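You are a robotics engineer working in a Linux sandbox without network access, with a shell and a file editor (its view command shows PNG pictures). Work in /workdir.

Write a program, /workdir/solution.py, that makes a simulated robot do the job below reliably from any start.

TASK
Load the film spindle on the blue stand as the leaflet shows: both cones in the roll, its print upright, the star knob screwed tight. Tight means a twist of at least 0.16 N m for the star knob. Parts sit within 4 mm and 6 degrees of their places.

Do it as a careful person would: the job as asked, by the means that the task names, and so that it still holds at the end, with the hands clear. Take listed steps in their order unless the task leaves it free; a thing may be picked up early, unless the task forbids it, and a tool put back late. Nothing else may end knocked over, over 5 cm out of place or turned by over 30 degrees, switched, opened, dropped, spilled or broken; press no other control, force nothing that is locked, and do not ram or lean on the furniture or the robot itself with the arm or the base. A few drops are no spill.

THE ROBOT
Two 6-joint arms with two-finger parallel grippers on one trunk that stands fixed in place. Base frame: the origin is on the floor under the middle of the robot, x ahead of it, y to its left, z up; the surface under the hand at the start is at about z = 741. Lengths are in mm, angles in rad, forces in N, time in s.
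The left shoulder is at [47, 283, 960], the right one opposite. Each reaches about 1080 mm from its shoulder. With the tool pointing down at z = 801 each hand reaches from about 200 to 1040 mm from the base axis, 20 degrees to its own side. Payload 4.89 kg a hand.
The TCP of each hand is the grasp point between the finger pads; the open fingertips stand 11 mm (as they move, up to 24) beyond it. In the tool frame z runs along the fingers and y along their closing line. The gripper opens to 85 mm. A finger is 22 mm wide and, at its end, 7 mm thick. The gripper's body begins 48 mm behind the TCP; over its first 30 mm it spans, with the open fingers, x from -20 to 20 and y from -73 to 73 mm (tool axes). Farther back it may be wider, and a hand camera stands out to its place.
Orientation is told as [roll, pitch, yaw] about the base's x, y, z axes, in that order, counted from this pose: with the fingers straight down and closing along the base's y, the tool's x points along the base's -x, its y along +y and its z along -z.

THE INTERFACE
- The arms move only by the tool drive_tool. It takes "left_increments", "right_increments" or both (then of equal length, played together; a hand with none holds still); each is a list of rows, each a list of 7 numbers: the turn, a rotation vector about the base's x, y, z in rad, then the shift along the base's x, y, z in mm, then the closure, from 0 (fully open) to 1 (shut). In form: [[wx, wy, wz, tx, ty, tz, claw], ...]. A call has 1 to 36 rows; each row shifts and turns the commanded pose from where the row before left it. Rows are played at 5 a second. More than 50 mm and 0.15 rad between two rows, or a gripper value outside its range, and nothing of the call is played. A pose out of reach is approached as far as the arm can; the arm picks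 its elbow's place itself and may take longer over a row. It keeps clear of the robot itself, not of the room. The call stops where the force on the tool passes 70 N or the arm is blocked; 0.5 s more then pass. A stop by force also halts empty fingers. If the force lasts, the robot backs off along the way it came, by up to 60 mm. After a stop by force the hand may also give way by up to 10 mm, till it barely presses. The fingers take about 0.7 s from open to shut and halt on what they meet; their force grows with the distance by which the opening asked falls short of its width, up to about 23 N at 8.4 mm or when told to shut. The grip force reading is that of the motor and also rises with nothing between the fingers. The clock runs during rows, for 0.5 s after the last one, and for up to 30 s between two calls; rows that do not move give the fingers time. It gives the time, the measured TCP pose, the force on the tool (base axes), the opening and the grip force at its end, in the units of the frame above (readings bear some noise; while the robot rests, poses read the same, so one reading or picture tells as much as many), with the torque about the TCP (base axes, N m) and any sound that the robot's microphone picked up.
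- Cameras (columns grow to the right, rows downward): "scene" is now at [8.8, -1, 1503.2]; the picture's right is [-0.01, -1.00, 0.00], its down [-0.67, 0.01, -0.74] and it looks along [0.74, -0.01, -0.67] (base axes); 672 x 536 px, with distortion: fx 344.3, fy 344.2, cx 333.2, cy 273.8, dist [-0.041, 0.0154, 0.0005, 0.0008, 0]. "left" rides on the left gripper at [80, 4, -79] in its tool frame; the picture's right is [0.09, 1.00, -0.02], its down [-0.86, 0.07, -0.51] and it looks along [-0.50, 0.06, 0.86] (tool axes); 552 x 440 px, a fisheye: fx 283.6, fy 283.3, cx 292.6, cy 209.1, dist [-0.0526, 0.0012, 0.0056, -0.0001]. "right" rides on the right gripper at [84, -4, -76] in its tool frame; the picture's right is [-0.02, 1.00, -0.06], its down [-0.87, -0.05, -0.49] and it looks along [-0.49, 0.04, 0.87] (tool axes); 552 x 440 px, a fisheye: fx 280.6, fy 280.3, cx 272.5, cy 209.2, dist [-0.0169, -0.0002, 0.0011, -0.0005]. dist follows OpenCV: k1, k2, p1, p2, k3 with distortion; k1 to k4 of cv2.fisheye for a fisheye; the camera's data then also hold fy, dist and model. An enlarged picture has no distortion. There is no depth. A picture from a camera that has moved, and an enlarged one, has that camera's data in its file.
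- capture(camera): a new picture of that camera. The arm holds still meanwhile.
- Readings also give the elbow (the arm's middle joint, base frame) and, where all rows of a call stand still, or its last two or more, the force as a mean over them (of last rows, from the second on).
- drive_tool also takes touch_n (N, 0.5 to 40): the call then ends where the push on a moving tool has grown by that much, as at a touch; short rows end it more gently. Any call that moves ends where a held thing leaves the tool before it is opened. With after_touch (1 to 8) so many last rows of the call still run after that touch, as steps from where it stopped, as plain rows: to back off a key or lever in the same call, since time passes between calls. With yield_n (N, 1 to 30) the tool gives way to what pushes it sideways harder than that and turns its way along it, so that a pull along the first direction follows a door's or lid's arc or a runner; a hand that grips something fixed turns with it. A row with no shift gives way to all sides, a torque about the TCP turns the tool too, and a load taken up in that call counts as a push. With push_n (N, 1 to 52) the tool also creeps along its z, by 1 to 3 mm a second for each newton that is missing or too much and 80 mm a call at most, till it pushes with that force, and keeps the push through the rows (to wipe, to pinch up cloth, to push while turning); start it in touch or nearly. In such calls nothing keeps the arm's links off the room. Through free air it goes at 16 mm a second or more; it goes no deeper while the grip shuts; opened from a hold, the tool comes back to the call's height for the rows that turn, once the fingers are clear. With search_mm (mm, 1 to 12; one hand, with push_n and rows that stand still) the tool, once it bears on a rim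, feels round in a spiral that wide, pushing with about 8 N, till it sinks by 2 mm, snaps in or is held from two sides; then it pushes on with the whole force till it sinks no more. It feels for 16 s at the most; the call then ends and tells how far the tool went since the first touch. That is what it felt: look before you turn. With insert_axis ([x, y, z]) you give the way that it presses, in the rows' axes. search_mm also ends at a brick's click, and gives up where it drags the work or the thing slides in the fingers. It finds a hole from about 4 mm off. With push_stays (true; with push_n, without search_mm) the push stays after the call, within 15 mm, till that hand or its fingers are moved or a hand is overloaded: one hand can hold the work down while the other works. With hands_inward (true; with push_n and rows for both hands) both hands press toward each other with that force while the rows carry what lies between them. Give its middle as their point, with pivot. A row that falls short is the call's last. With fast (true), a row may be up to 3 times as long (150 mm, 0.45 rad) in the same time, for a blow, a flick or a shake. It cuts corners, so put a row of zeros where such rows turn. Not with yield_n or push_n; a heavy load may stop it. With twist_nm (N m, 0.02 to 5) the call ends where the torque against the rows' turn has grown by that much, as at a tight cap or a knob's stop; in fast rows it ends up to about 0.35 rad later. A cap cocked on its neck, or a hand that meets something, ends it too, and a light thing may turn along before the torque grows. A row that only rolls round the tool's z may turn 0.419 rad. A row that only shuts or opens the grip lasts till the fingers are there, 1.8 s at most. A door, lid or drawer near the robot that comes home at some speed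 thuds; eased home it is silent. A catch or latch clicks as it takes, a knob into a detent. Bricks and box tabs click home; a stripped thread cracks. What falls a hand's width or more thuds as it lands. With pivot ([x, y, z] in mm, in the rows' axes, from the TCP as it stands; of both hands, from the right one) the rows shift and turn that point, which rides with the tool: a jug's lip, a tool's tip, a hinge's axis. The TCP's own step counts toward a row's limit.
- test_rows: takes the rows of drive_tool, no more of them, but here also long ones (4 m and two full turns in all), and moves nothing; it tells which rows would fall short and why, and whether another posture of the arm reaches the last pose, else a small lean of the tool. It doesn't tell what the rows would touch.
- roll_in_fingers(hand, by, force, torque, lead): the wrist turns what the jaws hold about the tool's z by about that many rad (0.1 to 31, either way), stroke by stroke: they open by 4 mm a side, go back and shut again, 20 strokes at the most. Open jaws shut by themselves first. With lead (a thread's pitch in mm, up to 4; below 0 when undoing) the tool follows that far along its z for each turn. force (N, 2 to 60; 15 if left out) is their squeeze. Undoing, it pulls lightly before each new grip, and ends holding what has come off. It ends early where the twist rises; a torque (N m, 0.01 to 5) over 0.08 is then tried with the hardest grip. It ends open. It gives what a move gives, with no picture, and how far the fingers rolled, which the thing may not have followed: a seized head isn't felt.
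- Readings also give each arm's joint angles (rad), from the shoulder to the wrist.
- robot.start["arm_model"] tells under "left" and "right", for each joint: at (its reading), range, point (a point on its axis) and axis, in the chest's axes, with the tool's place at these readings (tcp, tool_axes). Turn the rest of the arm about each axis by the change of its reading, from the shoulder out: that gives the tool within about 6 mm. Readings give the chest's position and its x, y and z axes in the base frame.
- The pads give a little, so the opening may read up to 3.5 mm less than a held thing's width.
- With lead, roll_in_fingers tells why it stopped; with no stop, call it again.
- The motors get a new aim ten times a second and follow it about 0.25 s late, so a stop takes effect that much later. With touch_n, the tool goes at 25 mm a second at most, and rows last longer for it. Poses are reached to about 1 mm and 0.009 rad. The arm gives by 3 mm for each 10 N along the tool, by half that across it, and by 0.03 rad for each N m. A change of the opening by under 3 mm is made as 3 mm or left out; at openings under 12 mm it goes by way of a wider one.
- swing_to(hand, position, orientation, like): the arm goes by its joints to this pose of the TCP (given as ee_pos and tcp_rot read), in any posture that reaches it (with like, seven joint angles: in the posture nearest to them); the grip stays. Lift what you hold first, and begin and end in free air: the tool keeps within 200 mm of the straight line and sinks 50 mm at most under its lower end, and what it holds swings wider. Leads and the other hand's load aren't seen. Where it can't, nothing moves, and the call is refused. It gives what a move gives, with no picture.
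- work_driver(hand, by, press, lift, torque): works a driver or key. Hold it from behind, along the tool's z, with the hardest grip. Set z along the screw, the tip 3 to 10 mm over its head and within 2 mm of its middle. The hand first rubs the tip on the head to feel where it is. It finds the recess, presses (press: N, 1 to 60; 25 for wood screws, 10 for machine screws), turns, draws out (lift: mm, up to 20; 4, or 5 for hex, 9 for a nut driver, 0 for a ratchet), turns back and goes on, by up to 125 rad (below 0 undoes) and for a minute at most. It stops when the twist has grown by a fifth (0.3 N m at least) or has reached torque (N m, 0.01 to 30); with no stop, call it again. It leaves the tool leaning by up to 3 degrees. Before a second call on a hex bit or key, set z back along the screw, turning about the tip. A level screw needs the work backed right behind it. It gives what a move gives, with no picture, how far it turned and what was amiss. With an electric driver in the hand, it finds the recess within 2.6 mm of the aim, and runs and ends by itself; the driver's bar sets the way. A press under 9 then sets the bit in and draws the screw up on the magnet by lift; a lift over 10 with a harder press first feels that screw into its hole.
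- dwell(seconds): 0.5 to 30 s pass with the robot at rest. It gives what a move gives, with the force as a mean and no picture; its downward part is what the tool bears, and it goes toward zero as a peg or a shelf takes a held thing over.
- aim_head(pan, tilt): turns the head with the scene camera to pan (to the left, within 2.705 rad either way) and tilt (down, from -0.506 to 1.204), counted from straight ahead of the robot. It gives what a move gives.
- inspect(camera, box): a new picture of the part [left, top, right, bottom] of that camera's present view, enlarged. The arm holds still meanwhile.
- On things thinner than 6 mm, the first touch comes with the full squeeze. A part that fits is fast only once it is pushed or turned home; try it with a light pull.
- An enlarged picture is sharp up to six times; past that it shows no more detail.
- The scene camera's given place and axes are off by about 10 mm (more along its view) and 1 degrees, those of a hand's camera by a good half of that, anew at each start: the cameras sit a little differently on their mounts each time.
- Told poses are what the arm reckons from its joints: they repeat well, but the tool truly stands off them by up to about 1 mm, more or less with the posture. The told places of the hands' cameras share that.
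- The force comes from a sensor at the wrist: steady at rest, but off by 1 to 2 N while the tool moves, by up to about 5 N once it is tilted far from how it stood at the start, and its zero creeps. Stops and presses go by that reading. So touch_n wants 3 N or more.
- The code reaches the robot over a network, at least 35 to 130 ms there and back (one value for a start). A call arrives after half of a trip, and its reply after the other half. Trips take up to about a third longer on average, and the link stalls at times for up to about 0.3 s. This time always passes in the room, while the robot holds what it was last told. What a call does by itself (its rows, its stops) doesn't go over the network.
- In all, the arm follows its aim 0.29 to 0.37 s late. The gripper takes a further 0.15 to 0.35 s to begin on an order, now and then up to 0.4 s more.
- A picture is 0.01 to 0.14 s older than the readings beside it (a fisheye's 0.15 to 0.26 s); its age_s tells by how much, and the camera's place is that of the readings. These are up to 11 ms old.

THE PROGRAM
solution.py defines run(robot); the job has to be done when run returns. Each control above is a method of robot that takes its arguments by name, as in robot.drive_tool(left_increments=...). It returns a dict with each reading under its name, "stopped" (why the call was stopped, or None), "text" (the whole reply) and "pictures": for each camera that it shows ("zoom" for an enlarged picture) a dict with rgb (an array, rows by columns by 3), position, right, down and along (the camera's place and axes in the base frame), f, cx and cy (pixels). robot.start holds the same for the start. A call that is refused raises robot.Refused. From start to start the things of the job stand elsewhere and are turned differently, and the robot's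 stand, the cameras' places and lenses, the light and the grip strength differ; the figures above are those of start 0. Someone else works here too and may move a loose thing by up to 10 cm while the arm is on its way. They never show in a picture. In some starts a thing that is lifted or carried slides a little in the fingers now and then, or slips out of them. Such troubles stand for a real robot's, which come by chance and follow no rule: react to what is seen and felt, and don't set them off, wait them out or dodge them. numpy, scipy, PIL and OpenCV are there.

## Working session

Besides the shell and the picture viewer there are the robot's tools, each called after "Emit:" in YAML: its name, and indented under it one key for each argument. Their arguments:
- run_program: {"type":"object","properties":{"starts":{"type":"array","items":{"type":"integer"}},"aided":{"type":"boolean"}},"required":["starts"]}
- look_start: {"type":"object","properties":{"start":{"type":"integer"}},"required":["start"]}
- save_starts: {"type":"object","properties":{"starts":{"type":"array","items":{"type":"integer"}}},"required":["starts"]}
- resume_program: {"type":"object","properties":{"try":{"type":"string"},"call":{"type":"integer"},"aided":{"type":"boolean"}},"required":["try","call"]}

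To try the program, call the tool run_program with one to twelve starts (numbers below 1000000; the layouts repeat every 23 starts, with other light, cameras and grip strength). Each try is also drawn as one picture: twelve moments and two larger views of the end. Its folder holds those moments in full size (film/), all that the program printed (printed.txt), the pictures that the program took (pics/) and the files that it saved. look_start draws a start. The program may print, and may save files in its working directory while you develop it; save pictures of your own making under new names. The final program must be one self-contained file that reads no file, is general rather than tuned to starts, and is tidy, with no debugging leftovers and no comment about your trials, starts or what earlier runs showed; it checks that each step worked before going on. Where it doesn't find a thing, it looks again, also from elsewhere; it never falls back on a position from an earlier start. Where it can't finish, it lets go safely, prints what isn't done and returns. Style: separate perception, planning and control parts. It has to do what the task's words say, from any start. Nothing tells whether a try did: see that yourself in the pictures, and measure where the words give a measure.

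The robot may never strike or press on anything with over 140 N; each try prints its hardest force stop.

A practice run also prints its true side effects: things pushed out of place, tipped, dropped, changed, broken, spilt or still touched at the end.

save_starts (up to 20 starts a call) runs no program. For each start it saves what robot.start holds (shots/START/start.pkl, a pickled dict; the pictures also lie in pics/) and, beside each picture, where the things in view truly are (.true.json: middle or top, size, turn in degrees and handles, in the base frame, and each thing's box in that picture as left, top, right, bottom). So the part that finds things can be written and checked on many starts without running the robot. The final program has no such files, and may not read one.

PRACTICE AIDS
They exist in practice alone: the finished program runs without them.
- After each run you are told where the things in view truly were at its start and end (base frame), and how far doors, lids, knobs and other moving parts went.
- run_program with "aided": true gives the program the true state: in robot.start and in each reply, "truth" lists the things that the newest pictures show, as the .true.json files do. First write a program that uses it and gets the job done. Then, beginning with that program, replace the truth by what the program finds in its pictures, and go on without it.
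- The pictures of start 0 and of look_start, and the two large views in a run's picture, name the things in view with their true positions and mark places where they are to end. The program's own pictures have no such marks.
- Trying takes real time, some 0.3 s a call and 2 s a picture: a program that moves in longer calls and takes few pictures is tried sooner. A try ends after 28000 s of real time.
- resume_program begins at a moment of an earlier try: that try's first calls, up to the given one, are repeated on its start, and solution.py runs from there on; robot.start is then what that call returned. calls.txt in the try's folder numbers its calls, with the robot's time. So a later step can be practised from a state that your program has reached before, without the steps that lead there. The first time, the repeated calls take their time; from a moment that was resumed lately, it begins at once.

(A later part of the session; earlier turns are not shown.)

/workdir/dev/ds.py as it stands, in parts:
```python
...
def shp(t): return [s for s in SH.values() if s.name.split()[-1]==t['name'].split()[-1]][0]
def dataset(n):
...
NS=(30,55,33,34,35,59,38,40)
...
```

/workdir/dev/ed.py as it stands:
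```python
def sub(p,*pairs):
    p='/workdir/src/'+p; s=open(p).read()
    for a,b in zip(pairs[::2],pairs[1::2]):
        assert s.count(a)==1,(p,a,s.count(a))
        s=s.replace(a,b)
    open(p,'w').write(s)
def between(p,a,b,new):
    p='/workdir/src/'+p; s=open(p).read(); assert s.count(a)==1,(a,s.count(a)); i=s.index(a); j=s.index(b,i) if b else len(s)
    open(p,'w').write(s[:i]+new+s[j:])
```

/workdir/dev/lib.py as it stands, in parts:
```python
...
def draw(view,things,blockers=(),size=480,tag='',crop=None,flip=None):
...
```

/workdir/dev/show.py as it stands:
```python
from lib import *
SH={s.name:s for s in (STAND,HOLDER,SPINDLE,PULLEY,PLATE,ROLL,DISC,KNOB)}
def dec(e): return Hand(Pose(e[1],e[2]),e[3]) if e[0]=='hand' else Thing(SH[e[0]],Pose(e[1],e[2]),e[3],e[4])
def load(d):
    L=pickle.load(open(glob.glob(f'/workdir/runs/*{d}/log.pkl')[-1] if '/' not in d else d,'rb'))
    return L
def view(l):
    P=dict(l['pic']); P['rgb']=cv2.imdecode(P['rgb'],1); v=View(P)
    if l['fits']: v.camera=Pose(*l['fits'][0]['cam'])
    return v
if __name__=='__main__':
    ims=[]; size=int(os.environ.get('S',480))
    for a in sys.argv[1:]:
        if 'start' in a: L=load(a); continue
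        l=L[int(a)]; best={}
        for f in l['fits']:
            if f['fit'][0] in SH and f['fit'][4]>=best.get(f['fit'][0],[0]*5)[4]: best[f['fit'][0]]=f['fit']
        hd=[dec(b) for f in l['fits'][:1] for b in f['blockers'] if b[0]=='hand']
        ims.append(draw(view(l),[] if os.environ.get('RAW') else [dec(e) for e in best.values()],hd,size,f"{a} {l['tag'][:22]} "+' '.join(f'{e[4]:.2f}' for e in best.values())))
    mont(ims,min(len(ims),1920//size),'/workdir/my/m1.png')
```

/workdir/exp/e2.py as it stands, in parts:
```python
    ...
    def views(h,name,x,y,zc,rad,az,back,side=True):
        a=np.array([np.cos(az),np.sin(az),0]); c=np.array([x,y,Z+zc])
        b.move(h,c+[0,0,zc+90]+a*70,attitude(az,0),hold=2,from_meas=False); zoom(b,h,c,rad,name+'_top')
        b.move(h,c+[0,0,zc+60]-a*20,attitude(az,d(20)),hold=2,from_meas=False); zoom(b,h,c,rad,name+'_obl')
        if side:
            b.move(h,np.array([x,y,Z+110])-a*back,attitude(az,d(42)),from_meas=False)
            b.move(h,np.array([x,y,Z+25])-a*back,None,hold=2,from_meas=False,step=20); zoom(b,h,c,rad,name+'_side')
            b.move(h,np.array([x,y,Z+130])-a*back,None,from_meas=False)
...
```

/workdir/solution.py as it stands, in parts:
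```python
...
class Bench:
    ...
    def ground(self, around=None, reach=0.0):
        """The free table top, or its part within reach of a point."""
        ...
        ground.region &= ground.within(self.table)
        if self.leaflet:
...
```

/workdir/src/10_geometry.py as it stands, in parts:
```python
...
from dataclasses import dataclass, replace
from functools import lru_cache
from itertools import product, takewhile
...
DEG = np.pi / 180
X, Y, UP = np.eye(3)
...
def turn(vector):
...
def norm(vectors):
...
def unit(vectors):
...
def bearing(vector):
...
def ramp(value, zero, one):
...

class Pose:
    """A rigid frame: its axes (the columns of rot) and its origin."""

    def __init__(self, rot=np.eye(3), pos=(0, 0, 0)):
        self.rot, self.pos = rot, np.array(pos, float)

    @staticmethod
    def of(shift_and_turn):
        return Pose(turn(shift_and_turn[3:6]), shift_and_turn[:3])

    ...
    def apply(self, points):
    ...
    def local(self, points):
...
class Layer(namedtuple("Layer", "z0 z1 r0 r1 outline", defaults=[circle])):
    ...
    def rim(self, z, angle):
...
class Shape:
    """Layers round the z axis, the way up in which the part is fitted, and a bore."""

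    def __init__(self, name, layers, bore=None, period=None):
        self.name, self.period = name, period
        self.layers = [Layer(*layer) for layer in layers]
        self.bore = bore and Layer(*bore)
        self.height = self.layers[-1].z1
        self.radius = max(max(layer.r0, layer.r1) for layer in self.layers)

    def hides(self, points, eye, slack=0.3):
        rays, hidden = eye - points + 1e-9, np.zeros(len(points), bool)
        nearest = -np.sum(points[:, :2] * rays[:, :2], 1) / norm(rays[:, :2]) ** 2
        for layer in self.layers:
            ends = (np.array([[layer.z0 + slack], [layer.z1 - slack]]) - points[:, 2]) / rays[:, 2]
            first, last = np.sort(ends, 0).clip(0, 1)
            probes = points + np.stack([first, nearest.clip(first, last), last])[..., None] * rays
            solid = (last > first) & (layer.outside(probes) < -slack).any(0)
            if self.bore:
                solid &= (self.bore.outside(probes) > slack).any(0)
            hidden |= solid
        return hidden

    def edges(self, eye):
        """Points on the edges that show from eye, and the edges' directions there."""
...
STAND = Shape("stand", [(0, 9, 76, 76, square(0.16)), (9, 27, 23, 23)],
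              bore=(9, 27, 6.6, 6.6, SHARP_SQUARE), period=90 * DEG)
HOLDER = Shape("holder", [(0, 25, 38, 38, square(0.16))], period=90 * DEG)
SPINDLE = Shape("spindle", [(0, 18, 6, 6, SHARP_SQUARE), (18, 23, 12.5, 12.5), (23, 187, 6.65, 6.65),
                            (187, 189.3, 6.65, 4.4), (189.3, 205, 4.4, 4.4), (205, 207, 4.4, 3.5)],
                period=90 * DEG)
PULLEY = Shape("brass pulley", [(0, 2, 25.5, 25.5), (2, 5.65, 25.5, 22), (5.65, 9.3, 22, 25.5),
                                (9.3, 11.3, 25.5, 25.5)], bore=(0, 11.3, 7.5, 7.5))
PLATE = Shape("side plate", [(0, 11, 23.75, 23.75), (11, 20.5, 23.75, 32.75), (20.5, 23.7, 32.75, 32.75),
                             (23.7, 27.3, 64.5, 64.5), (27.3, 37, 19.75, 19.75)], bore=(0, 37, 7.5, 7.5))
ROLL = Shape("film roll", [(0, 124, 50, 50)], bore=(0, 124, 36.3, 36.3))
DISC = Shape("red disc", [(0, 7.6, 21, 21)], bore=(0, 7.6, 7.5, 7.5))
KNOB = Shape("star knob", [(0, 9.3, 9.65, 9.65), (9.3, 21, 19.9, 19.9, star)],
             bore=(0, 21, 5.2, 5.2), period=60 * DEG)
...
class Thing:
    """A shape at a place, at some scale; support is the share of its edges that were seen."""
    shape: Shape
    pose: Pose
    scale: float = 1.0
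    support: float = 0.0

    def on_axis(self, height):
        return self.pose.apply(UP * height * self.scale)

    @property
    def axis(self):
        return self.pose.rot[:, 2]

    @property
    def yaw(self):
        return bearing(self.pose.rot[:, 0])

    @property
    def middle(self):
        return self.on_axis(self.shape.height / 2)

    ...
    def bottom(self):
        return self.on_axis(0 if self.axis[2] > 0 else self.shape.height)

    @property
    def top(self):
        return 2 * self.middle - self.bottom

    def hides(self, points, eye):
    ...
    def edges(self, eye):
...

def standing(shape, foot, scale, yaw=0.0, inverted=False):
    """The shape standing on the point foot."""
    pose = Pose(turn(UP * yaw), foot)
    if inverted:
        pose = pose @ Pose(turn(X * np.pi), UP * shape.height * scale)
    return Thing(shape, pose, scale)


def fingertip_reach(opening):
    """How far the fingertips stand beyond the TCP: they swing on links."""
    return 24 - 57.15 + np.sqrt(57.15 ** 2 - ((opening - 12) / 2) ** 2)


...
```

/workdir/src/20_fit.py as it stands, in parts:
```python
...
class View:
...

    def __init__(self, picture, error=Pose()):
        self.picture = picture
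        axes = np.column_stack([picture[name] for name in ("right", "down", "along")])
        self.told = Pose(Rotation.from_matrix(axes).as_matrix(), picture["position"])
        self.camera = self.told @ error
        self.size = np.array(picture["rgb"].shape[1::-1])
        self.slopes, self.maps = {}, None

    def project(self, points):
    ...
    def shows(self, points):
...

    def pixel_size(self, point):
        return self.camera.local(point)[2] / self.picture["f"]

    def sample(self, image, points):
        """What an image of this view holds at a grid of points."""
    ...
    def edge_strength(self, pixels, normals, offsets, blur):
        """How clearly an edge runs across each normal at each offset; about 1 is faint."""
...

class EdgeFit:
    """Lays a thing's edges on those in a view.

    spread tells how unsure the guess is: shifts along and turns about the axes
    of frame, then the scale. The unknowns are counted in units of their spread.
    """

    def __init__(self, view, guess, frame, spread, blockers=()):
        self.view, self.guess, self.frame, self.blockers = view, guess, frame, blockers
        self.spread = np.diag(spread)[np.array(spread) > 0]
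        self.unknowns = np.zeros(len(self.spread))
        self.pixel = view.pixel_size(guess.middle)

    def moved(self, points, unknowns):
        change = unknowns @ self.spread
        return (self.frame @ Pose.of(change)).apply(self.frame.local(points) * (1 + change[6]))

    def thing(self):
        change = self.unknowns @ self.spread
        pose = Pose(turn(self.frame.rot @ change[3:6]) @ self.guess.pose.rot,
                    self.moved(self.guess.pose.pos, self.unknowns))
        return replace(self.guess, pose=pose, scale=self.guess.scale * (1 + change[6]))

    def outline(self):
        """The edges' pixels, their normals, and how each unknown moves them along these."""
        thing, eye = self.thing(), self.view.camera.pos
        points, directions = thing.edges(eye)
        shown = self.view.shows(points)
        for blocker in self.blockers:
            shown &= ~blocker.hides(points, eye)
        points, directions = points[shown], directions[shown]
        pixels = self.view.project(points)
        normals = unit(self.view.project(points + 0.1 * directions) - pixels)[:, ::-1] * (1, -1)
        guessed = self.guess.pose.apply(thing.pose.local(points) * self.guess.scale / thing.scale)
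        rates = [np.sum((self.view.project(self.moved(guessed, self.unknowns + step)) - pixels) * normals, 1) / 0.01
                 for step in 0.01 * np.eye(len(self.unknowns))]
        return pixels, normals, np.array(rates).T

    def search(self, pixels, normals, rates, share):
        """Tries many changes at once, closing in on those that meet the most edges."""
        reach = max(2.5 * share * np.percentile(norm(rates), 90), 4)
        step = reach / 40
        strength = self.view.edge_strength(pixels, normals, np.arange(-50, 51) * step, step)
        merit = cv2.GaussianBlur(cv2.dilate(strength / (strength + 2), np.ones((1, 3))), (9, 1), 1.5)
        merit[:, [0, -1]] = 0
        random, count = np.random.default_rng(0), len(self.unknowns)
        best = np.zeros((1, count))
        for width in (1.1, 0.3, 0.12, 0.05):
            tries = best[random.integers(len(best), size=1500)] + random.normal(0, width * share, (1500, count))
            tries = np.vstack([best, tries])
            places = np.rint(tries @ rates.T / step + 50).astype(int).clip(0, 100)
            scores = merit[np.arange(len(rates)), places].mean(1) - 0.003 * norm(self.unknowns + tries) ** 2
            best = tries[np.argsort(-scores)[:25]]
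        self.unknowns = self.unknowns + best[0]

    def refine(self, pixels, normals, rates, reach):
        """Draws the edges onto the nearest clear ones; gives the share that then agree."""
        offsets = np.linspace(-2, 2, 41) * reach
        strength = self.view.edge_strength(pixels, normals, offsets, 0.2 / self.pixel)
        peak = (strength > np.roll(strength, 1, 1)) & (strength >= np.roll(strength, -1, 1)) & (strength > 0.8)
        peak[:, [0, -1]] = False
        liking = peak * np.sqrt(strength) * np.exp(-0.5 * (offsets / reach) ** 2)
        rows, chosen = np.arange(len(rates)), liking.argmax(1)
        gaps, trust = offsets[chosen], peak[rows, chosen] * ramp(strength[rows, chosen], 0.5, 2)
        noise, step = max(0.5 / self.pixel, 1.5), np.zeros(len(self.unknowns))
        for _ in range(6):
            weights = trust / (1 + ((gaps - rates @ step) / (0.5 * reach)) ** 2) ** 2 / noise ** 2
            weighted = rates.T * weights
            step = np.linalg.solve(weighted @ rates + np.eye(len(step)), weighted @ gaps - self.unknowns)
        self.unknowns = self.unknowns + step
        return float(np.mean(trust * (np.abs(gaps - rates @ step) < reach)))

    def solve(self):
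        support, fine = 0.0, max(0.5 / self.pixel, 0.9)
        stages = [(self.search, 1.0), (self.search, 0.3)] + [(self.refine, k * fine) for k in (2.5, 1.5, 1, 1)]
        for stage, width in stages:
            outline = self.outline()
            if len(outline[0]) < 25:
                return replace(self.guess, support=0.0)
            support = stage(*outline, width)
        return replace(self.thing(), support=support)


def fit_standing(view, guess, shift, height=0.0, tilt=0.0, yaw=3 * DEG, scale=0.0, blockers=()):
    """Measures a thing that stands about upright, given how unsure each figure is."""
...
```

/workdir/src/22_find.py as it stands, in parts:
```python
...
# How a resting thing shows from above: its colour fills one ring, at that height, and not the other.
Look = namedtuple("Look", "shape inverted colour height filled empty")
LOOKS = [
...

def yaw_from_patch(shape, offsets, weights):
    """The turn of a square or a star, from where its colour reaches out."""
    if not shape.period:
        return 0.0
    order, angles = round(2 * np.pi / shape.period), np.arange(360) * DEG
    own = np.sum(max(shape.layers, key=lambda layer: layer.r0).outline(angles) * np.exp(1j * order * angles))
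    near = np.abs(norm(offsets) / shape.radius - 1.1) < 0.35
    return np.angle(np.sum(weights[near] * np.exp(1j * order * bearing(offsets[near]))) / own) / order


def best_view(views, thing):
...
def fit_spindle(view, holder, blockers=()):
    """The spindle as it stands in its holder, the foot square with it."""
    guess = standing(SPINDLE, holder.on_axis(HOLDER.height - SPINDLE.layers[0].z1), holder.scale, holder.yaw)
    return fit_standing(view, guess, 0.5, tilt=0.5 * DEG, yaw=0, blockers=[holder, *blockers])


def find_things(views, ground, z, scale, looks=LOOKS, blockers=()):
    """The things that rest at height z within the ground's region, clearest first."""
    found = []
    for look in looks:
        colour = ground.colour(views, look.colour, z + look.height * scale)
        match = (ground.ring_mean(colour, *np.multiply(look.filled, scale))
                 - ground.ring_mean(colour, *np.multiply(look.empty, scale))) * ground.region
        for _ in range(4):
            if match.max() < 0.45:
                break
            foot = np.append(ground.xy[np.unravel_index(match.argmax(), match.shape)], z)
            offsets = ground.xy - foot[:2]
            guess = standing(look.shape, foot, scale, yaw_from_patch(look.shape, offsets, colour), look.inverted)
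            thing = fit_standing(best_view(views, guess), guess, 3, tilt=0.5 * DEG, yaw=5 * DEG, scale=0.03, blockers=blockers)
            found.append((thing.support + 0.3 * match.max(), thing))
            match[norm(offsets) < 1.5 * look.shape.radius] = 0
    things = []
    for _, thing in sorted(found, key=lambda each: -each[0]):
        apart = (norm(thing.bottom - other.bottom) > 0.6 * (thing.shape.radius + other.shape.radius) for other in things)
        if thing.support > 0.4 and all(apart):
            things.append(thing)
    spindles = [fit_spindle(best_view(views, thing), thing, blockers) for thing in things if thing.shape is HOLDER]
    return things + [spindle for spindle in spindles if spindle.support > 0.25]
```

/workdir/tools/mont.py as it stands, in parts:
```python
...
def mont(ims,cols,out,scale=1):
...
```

View /workdir/my/m1.png

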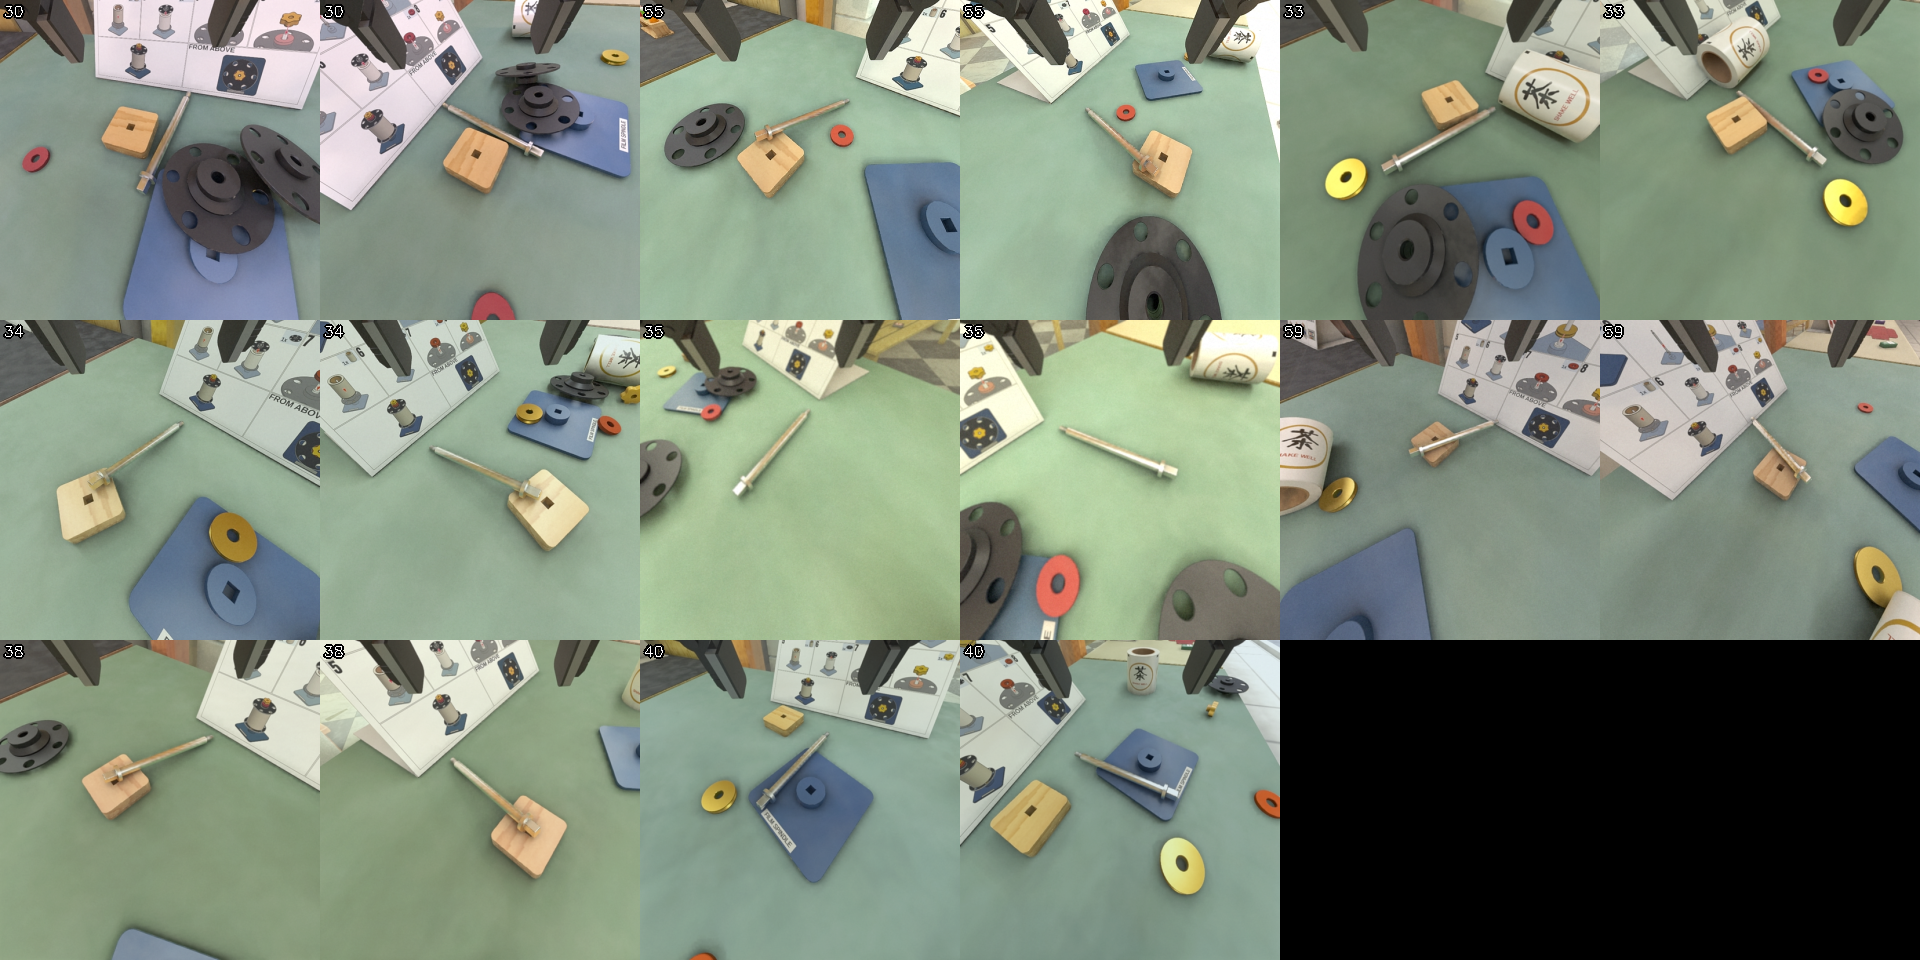

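```bash
cd /workdir && mkdir -p bak && cp -r src bak/src_v1 && cp solution.py bak/solution_v1.py && cd dev && cat > e_.py <<'E'
from ed import *
sub('10_geometry.py','from functools import lru_cache','from functools import cached_property, lru_cache',
'''class Pose:
    """A rigid''','''def slope(axis):
    """The angle of an axis from the upright."""
    return np.arccos(np.clip(axis[2], -1, 1))


def tipped(toward, angle):
    """The base's axes, tipped by angle toward that bearing."""
    return turn(turn(UP * toward) @ Y * angle)


class Pose:
    """A rigid''',
'''    """Layers round the z axis, the way up in which the part is fitted, and a bore."""

    def __init__(self, name, layers, bore=None, period=None):
        self.name, self.period = name, period
''','''    """Layers round the z axis, and a bore; period is the turn after which it looks the same."""

    def __init__(self, name, layers, bore=None, period=None, reversible=False):
        self.name, self.period, self.reversible = name, period, reversible
''',
'''    def hides(self, points, eye, slack=0.3):''','''    @cached_property
    def inverted(self):
        """The same part the other way up."""
        if self.reversible:
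            return self

        def invert(layer):
            return self.height - layer.z1, self.height - layer.z0, layer.r1, layer.r0, layer.outline

        other = Shape(self.name, map(invert, self.layers[::-1]), self.bore and invert(self.bore), self.period)
        other.inverted = self
        return other

    @cached_property
    def skin(self):
        """Points spread over the outer wall."""
        rings = [(layer, z) for layer in self.layers
                 for z in np.linspace(layer.z0, layer.z1, int((layer.z1 - layer.z0) / 15) + 2)]
        return np.vstack([layer.rim(z, np.linspace(z, z + 2 * np.pi, int(layer.r0 / 3) + 2, endpoint=False))
                          for layer, z in rings])

    def hides(self, points, eye, slack=0.3):''',
'''(9.3, 11.3, 25.5, 25.5)], bore=(0, 11.3, 7.5, 7.5))''','''(9.3, 11.3, 25.5, 25.5)], bore=(0, 11.3, 7.5, 7.5), reversible=True)''',
'''bore=(0, 7.6, 7.5, 7.5))''','''bore=(0, 7.6, 7.5, 7.5), reversible=True)''',
'''    @property
    def yaw(self):
        return bearing(self.pose.rot[:, 0])
''','''    @cached_property
    def frame(self):
        """The base's axes at the thing's bottom, tipped the shortest way onto its axis."""
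        return Pose(tipped(bearing(self.axis), slope(self.axis)), self.bottom)

    @property
    def yaw(self):
        return bearing(self.pose.rot[:, 0] @ self.frame.rot)
''',
'''        return self.on_axis(0 if self.axis[2] > 0 else self.shape.height)
''','''        return self.pose.pos
''',
'''        return 2 * self.middle - self.bottom
''','''        return self.on_axis(self.shape.height)

    @property
    def inverted(self):
        """The same thing, reckoned from its other end."""
        return replace(self, shape=self.shape.inverted, pose=Pose(self.pose.rot @ turn(X * np.pi), self.top))

    def points(self):
        return self.pose.apply(self.shape.skin * self.scale)

    def shifted(self, shift):
        return replace(self, pose=self.pose.shifted(shift))

    def spun(self, angle):
        return replace(self, pose=self.pose @ Pose(turn(UP * angle)))
''')
between('10_geometry.py','def standing(','def fingertip_reach','''def standing(shape, foot, scale, yaw=0.0):
    """The shape standing on the point foot."""
    return Thing(shape, Pose(turn(UP * yaw), foot), scale)


''')
sub('20_fit.py','''    def __init__(self, picture, error=Pose()):
        self.picture = picture
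''','''    def __init__(self, picture, error=Pose(), blockers=()):
        self.picture, self.blockers = picture, blockers
''',
'''    def pixel_size(self, point):''','''    def sees(self, points, blockers=()):
        """Which points lie in the picture, hidden neither by the camera's own hand nor by the blockers."""
        seen = self.shows(points)
        for blocker in (*self.blockers, *blockers):
            seen[seen] = ~blocker.hides(points[seen], self.camera.pos)
        return seen

    def pixel_size(self, point):''')
between('20_fit.py','class EdgeFit:',None,'''class EdgeFit:
    """Lays a thing's edges on those in some views.

    spread tells how unsure the guess is: shifts along and turns about the axes
    of frame, then the scale. The unknowns are counted in units of their spread.
    """

    def __init__(self, views, guess, frame, spread, blockers=()):
        self.views, self.guess, self.frame, self.blockers = views, guess, frame, blockers
        self.spread = np.diag(spread)[np.array(spread) > 0]
        self.unknowns = np.zeros(len(self.spread))
        self.pixel_sizes = [view.pixel_size(guess.middle) for view in views]
        self.pixel = max(self.pixel_sizes)

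    def moved(self, points, unknowns):
        change = unknowns @ self.spread
        return (self.frame @ Pose.of(change)).apply(self.frame.local(points) * (1 + change[6]))

    def thing(self):
        change = self.unknowns @ self.spread
        pose = Pose(turn(self.frame.rot @ change[3:6]) @ self.guess.pose.rot,
                    self.moved(self.guess.pose.pos, self.unknowns))
        return replace(self.guess, pose=pose, scale=self.guess.scale * (1 + change[6]))

    def outline(self, view):
        """The edges' pixels in a view, their normals, and how each unknown moves them along these."""
        thing = self.thing()
        points, directions = thing.edges(view.camera.pos)
        seen = view.sees(points, self.blockers)
        points, directions = points[seen], directions[seen]
        pixels = view.project(points)
        normals = unit(view.project(points + 0.1 * directions) - pixels)[:, ::-1] * (1, -1)
        guessed = self.guess.pose.apply(thing.pose.local(points) * self.guess.scale / thing.scale)
        rates = [np.sum((view.project(self.moved(guessed, self.unknowns + step)) - pixels) * normals, 1) / 0.01
                 for step in 0.01 * np.eye(len(self.unknowns))]
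        return pixels, normals, np.array(rates).T

    def strength(self, outlines, offsets, blur):
        return np.vstack([view.edge_strength(pixels, normals, offsets / size, blur / size)
                          for view, size, (pixels, normals, _) in zip(self.views, self.pixel_sizes, outlines)
                          if len(pixels)])

    def search(self, outlines, rates, share):
        """Tries many changes at once, closing in on those that meet the most edges."""
        step = max(2.5 * share * np.percentile(norm(rates), 90), 4 * self.pixel) / 40
        strength = self.strength(outlines, np.arange(-50, 51) * step, step)
        merit = cv2.GaussianBlur(cv2.dilate(strength / (strength + 2), np.ones((1, 3))), (9, 1), 1.5)
        merit[:, [0, -1]] = 0
        random, count = np.random.default_rng(0), len(self.unknowns)
        best = np.zeros((1, count))
        for width in (1.1, 0.3, 0.12, 0.05):
            tries = best[random.integers(len(best), size=1500)] + random.normal(0, width * share, (1500, count))
            tries = np.vstack([best, tries])
            places = np.rint(tries @ rates.T / step + 50).astype(int).clip(0, 100)
            scores = merit[np.arange(len(rates)), places].mean(1) - 0.003 * norm(self.unknowns + tries) ** 2
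            best = tries[np.argsort(-scores)[:25]]
        self.unknowns = self.unknowns + best[0]

    def refine(self, outlines, rates, reach):
        """Draws the edges onto the nearest clear ones; gives the share that then agree."""
        offsets = np.linspace(-2, 2, 41) * reach
        strength = self.strength(outlines, offsets, 0.2)
        peak = (strength > np.roll(strength, 1, 1)) & (strength >= np.roll(strength, -1, 1)) & (strength > 0.8)
        peak[:, [0, -1]] = False
        liking = peak * np.sqrt(strength) * np.exp(-0.5 * (offsets / reach) ** 2)
        rows, chosen = np.arange(len(rates)), liking.argmax(1)
        gaps, trust = offsets[chosen], peak[rows, chosen] * ramp(strength[rows, chosen], 0.5, 2)
        noise, step = max(0.5, 1.5 * self.pixel), np.zeros(len(self.unknowns))
        for _ in range(6):
            weights = trust / (1 + ((gaps - rates @ step) / (0.5 * reach)) ** 2) ** 2 / noise ** 2
            weighted = rates.T * weights
            step = np.linalg.solve(weighted @ rates + np.eye(len(step)), weighted @ gaps - self.unknowns)
        self.unknowns = self.unknowns + step
        return float(np.mean(trust * (np.abs(gaps - rates @ step) < reach)))

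    def solve(self):
        support, fine = 0.0, max(0.5, 0.9 * self.pixel)
        stages = [(self.search, 1.0), (self.search, 0.3)] + [(self.refine, k * fine) for k in (2.5, 1.5, 1, 1)]
        for stage, width in stages:
            outlines = [self.outline(view) for view in self.views]
            rates = np.vstack([rates * size for (_, _, rates), size in zip(outlines, self.pixel_sizes)])
            if len(rates) < 25:
                return replace(self.guess, support=0.0)
            support = stage(outlines, rates, width)
        return replace(self.thing(), support=support)


def measure(views, guess, shift, height=0.0, tilt=0.0, yaw=3 * DEG, scale=0.0, blockers=()):
    """Measures a thing, given how unsure each figure of the guess is; height counts along its axis."""
    spread = [shift, shift, height, tilt, tilt, yaw if guess.shape.period else 0, scale]
    pivot = guess.bottom if slope(guess.axis) < DEG else guess.middle
    return EdgeFit(views, guess, Pose(guess.frame.rot, pivot), spread, blockers).solve()


def clearest(things):
    return max(things, key=lambda thing: thing.support)
''')
between('22_find.py','Look = namedtuple','def yaw_from_patch','''Look = namedtuple("Look", "colour height filled empty")
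LOOKS = {
    STAND: Look("blue", 9, (0, 80), (105, 120)),
    HOLDER: Look("wood", 15, (0, 42), (60, 72)),
    ROLL: Look("white", 124, (38, 48), (0, 32)),
    PLATE: Look("black", 26, (0, 64), (67, 78)),
    PLATE.inverted: Look("black", 12, (0, 64), (67, 78)),
    PULLEY: Look("yellow", 6, (8, 26), (31, 40)),
    DISC: Look("red", 4, (8, 21), (25, 33)),
    KNOB: Look("yellow", 15, (6, 21), (29, 37)),
    KNOB.inverted: Look("yellow", 6, (6, 21), (29, 37)),
}


''')
sub('22_find.py','return fit_standing(view, guess, 0.5,','return measure([view], guess, 0.5,',
'''scale, looks=LOOKS, blockers=()):
    """The things that rest at height z within the ground's region, clearest first."""
    found = []
    for look in looks:
''','''scale, shapes=tuple(LOOKS), blockers=()):
    """The things that stand at height z within the ground's region, clearest first."""
    found = []
    for shape in shapes:
        look = LOOKS[shape]
''',
'''standing(look.shape, foot, scale, yaw_from_patch(look.shape, offsets, colour), look.inverted)
            thing = fit_standing(best_view(views, guess), guess, 3, tilt=0.5 * DEG, yaw=5 * DEG, scale=0.03, blockers=blockers)''',
'''standing(shape, foot, scale, yaw_from_patch(shape, offsets, colour))
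            thing = measure([best_view(views, guess)], guess, 3, 0, 0.5 * DEG, 5 * DEG, 0.03, blockers)''',
'1.5 * look.shape.radius','1.5 * shape.radius')
E
python3 e_.py; cat > ../src/23_stray.py <<'E'


def unexplained(view, ground, z, known, shape):
    """Two masks on the ground: where the view may show a part of that shape, and where it cannot tell."""
    def covered(things):
        seen = view.sees(ground.points(z).reshape(-1, 3), things).reshape(ground.region.shape) & ground.region
        return cv2.erode(cv2.morphologyEx(seen.astype(np.uint8), cv2.MORPH_OPEN, np.ones((7, 7))), np.ones((5, 5))) == 0

    colour = LOOKS[shape].colour if shape in LOOKS else None
    blind = covered([thing for thing in known if thing.shape is not STAND])
    if colour in ("yellow", "red"):
        alike = covered([thing for thing in known if thing.shape not in (STAND, PLATE, PLATE.inverted)])
        own = (ground.colour([view], colour, z) > 0.3) & ~alike
    else:
        own = (ground.colour([view], "table", z) + ground.colour([view], "blue", z) < 0.5) & ~blind
    return cv2.morphologyEx(own.astype(np.uint8), cv2.MORPH_OPEN, np.ones((3, 3))) > 0, blind


def stray_spots(view, ground, z, known, shape):
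    """Places where the view may show a part of that shape, each with the area that it covers."""
    own, _ = unexplained(view, ground, z, known, shape)
    _, _, sizes, middles = cv2.connectedComponentsWithStats(own.astype(np.uint8))
    spots, eye = [], view.camera.pos
    for area, middle in zip(sizes[1:, cv2.CC_STAT_AREA] * ground.CELL ** 2, middles[1:]):
        if area > 0.3 * shape.radius * max(shape.radius, shape.height):
            behind = np.append(ground.xy[0, 0] + middle * ground.CELL, z)
            level = max([z] + [thing.middle[2] for thing in known if thing.hides(behind[None], eye)[0]])
            rise = level + min(shape.radius, shape.height / 2) - z
            spots.append((area, behind + (eye - behind) * rise / (eye[2] - z)))
    return spots


def rough_poses(views, ground, z, known, guess, count=5):
    """Some unlike poses round the guess in which the thing keeps within what the views may show of it."""
    skin = 0.95 * guess.scale * (guess.shape.skin - UP * guess.shape.height / 2)
    penalties = []
    for view in views:
        own, blind = unexplained(view, ground, z, known, guess.shape)
        gaps = [cv2.distanceTransform((~mask).astype(np.uint8), cv2.DIST_L2, 3).clip(0, 99) for mask in (own | blind, own)]
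        penalties.append(np.log1p(gaps[0]) + 0.3 * np.log1p(gaps[1]))

    def misfit(middles, turns):
        points = middles[:, None] + skin @ turns.transpose(0, 2, 1)
        lowest = points[..., 2].min(1) - z
        total = np.maximum(-0.05 * lowest, 0.001 * lowest)
        for view, penalty in zip(views, penalties):
            rays = points - view.camera.pos
            cells = ((points + rays * (z - points[..., 2:]) / rays[..., 2:])[..., :2] - ground.xy[0, 0]) / ground.CELL
            total += cv2.remap(penalty, cells.astype(np.float32), None, cv2.INTER_LINEAR, borderValue=6).mean(1)
        return total

    random, tries = np.random.default_rng(0), 150
    middles, turns = np.tile(guess.middle, (tries, 1)), Rotation.random(tries, random).as_matrix()
    misfits = misfit(middles, turns)
    for step in np.geomspace(20, 0.5, 200):
        others = (middles + random.normal(0, step, (tries, 3)),
                  turn(random.normal(0, min(step / norm(skin).max(), 0.2), (tries, 3))) @ turns)
        news = misfit(*others)
        better = news < misfits
        middles[better], turns[better], misfits[better] = others[0][better], others[1][better], news[better]
    things = []
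    for best in np.argsort(misfits):
        thing = replace(guess, pose=Pose(turns[best]))
        thing = thing.shifted(middles[best] - thing.middle)
        if all(norm(thing.axis - other.axis) > 0.4 or norm(thing.middle - other.middle) > 12 for other in things):
            things.append(thing)
    return things[:count]


def find_stray(views, ground, z, known, guess):
    """A thing that lies somewhere round the guess, any way up, from views of two or more sides."""
    def refined(things, shift, yaw):
        tilt = shift / max(guess.shape.radius, guess.shape.height / 2)
        return clearest(measure(views, thing, shift, 1.5 * shift, tilt, yaw, blockers=known) for thing in things)

    def spins(thing):
        return [thing.spun(angle) for angle in np.arange(0, thing.shape.period or DEG, 15.1 * DEG)]

    best = refined(rough_poses(views, ground, z, known, guess), 3, 10 * DEG)
    widest = max(best.shape.layers, key=lambda layer: layer.r0) if best.shape.radius > best.shape.height / 2 else None
    other = replace(best.inverted, shape=best.shape)
    if widest:
        other = other.shifted(best.on_axis(np.mean(widest[:2])) - other.on_axis(np.mean(widest[:2])))
    return refined(spins(best) + spins(refined([other], 3, 10 * DEG)), 1, 5 * DEG)
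E
cat > t11.py <<'E'
from ds import *
def truth_thing(t,b):
    s=shp(t); th=standing(s,(0,0,0),b.scale,t['yaw']*DEG)
    if t['tilt']>135: th=replace(th.inverted,shape=s)
    return th.shifted(np.array(t['centre'])-th.middle)
names=sys.argv[1].split(','); ims=[]
for n in ([int(a) for a in sys.argv[2:]] or NS):
    b,H,T=dataset(n); base=list(b.loose)
    for t,V in T:
        if t['name'].split()[-1] not in names: continue
        s=shp(t); b.loose=base+[truth_thing(o,b) for o,_ in T if o is not t and (o['tilt']<30 or o['tilt']>150 or shp(o) is KNOB)]
        for v in V: v.blockers=[v.hand]
        t0=time.time(); c=np.array(t['centre']); G=b.ground()
        sp=sorted([x for h in H for x in stray_spots(h,G,b.z,b.things(),s)],key=lambda x:-x[0]); t1=time.time()
        d=[int(norm(p-c)) for a,p in sp]; p=sp[int(np.argmin(d))][1] if d and min(d)<120 else c+15
        g=standing(s,p-UP*s.height/2,b.scale); r=find_stray(V,b.ground(p,300),b.z,b.things(),g)
        print(n,s.name,[(int(a),x) for (a,_),x in zip(sp,d)][:6],f'sup {r.support:.2f} err',(r.middle-c).round(1),f"tilt {slope(r.axis)/DEG:.0f}/{t['tilt']} {t1-t0:.1f}s {time.time()-t1:.1f}s",flush=True)
        ims+=[draw(v,[r],[v.hand],320,f'{n} {r.support:.2f}',crop=1.3) for v in V]
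mont(ims,6,f'/workdir/my/m_{names[0]}.png')
E
(python3 t11.py spindle > /tmp/a.txt 2>&1 &  python3 t11.py knob > /tmp/b.txt 2>&1; python3 t11.py roll >> /tmp/b.txt 2>&1; wait); cat /tmp/a.txt /tmp/b.txt
```

```text
30 spindle [(27180, 396), (11792, 543), (5604, 496), (3312, 646), (2376, 11), (1228, 29)] sup 0.64 err [-0.7 -1.1 -0.1] tilt 91/92 3.0s 7.0s
55 spindle [(23656, 474), (11968, 514), (11656, 319), (2120, 20), (1012, 284), (872, 234)] sup 0.51 err [-0.3 -0.9 -1.2] tilt 101/100 1.8s 6.7s
33 spindle [(17464, 470), (15916, 386), (7596, 150), (5380, 141), (1672, 98), (1164, 57)] sup 0.64 err [ 0.5 -1.2 -0.6] tilt 92/92 1.9s 6.3s
34 spindle [(22564, 440), (17324, 378), (1300, 16)] sup 0.45 err [-0.5 -0.1 -1.4] tilt 100/100 4.0s 6.8s
35 spindle [(38228, 316), (3476, 764), (2612, 9), (1580, 209), (1480, 212), (924, 234)] sup 0.41 err [ 0.5 -0.1 -0.5] tilt 92/92 3.0s 8.7s
59 spindle [(24468, 276), (4504, 485), (932, 336), (820, 639)] sup 0.52 err [-0.3 -0.5 -0.9] tilt 94/94 2.2s 6.1s
38 spindle [(3160, 389), (2352, 421), (1324, 24), (808, 564), (800, 651), (788, 374)] sup 0.52 err [-0.6 -0.8 -0.8] tilt 100/100 2.9s 6.8s
40 spindle [(22852, 416), (21840, 420), (3248, 648), (3012, 439), (2956, 20), (2920, 22)] sup 0.53 err [-0.8  0.5 -0.6] tilt 92/93 3.6s 7.8s
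30 star knob [(10644, 570), (4488, 491), (1768, 2), (660, 840)] sup 0.82 err [-0.4 -0.2 -0.8] tilt 179/180 3.8s 3.9s
34 star knob [(4440, 97), (2628, 846), (1576, 15)] sup 0.50 err [-0.5  0.4 -0.2] tilt 91/90 4.5s 4.4s
35 star knob [(4652, 957), (3408, 804), (1804, 7), (952, 685), (764, 998), (256, 825)] sup 0.67 err [-1.  -0.7 -0.3] tilt 3/0 3.9s 3.9s
59 star knob [(3132, 618), (1380, 13)] sup 0.29 err [ 4.7 -3.4 -1.6] tilt 106/90 3.2s 2.7s
38 star knob [(1560, 2), (928, 905), (592, 933)] sup 0.66 err [-0.6 -0.3 -0.6] tilt 3/0 3.9s 4.1s
40 star knob [(11112, 153), (10476, 585), (1672, 9)] sup 0.69 err [-0.4  0.2 -0. ] tilt 91/90 4.6s 3.8s
30 film roll [(27180, 1), (11792, 893), (5604, 251), (3312, 295), (2376, 380)] sup 0.95 err [-0.   0.1  0.4] tilt 90/90 3.6s 4.6s
55 film roll [(23656, 10), (11968, 140), (11656, 541), (2120, 454)] sup 0.78 err [ 0.1 -0.1 -0.8] tilt 90/90 2.3s 3.1s
33 film roll [(17464, 553), (15916, 569), (7596, 68), (5380, 69)] sup 0.56 err [ 0.2 -1.6 -0.6] tilt 90/90 3.0s 3.8s
34 film roll [(22564, 7), (17324, 773)] sup 0.74 err [-0.9  1.6 -0.3] tilt 90/90 3.7s 4.4s
35 film roll [(38228, 121), (3476, 1030), (2612, 329)] sup 0.88 err [ 0.1  0.6 -0.8] tilt 90/90 3.5s 2.8s
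59 film roll [(24468, 11), (4504, 725)] sup 0.79 err [ 0.6 -0.9 -1.1] tilt 90/90 1.9s 2.6s
38 film roll [(22756, 28), (3160, 760), (2352, 802)] sup 0.74 err [ 0.4 -0.6 -2. ] tilt 0/0 2.5s 3.1s
40 film roll [(26212, 27), (22852, 398), (21840, 723), (3248, 331), (3012, 647), (2956, 374)] sup 0.79 err [ 0.1 -0.1 -0.4] tilt 0/0 3.0s 3.2s
```

```bash
cd /workdir/dev && (python3 t11.py plate > /tmp/a.txt 2>&1 &  python3 t11.py disc,pulley > /tmp/b.txt 2>&1; wait); cat /tmp/a.txt /tmp/b.txt | sed 's/\[(.*)\] //' ; cat > t12.py <<'E'
from ds import *
ims=[]
for n in (30,35,40,38):
    b,H,T=dataset(n); G=b.ground()
    for h in H:
        im=h.sample(h.picture['rgb'],G.points(b.z))[...,::-1].copy(); own,blind=unexplained(h,G,b.z,b.things(),SPINDLE)
        im[blind]//=2; im[own]=im[own]//2+np.uint8([127,0,127]); ims.append(cv2.resize(np.ascontiguousarray(im.transpose(1,0,2)[::-1,::-1]),(480,300)))
mont(ims,4,'/workdir/my/m1.png')
a=cv2.imread('/workdir/my/m1.png'); k=cv2.imread('/workdir/my/m_knob.png'); cv2.imwrite('/workdir/my/m1.png',np.vstack([a,cv2.resize(k,(1920,int(k.shape[0]*1920/k.shape[1])))]))
E
python3 t12.py
```

```text
30 side plate sup 0.62 err [-0.4 -0.3  0. ] tilt 172/8 2.8s 4.3s
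30 side plate sup 0.68 err [ 0.3 -0.4  0.7] tilt 28/152 2.6s 4.2s
55 side plate sup 0.67 err [-0.2  0.4 -1.2] tilt 179/0 1.4s 3.8s
33 side plate sup 0.63 err [-0.7 -0.4 -0.1] tilt 166/14 1.5s 4.4s
34 side plate sup 0.11 err [ -8.9 -46.2  39.6] tilt 110/11 3.1s 4.6s
34 side plate sup 0.70 err [-0.5  1.6 -0.4] tilt 0/180 2.9s 4.4s
35 side plate sup 0.59 err [-1.  -0.3 -0.9] tilt 173/7 2.3s 4.4s
35 side plate sup 0.69 err [-0.4  0.  -1.1] tilt 0/180 2.0s 4.2s
59 side plate sup 0.73 err [-0.2 -0.5 -1.5] tilt 180/0 1.5s 3.3s
38 side plate sup 0.71 err [ 0.7  0.2 -0.9] tilt 180/0 2.1s 4.0s
38 side plate sup 0.67 err [-0.7 -1.  -0.8] tilt 180/0 2.1s 4.7s
40 side plate sup 0.52 err [-1.4 -0.4 -1.5] tilt 179/0 3.4s 4.8s
40 side plate sup 0.20 err [-77.1  -9.1  38.2] tilt 73/180 3.4s 5.2s
30 brass pulley sup 0.91 err [ 0.2 -0.6  0.2] tilt 179/0 3.5s 2.7s
30 red disc sup 0.94 err [ 0.2 -1.1  0.1] tilt 0/0 4.6s 2.5s
55 brass pulley sup 0.76 err [ 0.7  0.1 -0.8] tilt 179/0 1.8s 2.0s
55 red disc sup 0.86 err [-0.4 -0.6 -1.8] tilt 1/180 3.3s 1.5s
33 brass pulley sup 0.92 err [-0.5 -0.9  0.4] tilt 0/0 3.1s 2.3s
33 red disc sup 0.92 err [-0.9 -0.8 -0.8] tilt 2/0 3.8s 1.6s
34 brass pulley sup 0.93 err [-0.8  0.4 -0. ] tilt 0/0 4.1s 2.8s
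34 red disc sup 0.78 err [-0.7  0.1 -1.3] tilt 12/165 4.0s 2.5s
35 brass pulley sup 0.93 err [ 0.1 -0.1 -1.1] tilt 0/0 2.9s 2.7s
35 red disc sup 0.88 err [-0.4 -0.5  0.3] tilt 179/0 4.0s 2.0s
59 brass pulley sup 0.24 err [-46.2  52.2  26.3] tilt 67/0 2.3s 2.8s
59 red disc sup 0.74 err [-0.6 -0.8 -2. ] tilt 2/0 3.7s 1.6s
38 brass pulley sup 0.91 err [-0.1  0.1  0.5] tilt 179/0 3.5s 2.8s
40 brass pulley sup 0.77 err [-1.3  0.1 -1.5] tilt 178/0 4.5s 2.9s
40 red disc sup 0.90 err [-0.4  0.4  0.1] tilt 1/0 5.2s 1.6s
```

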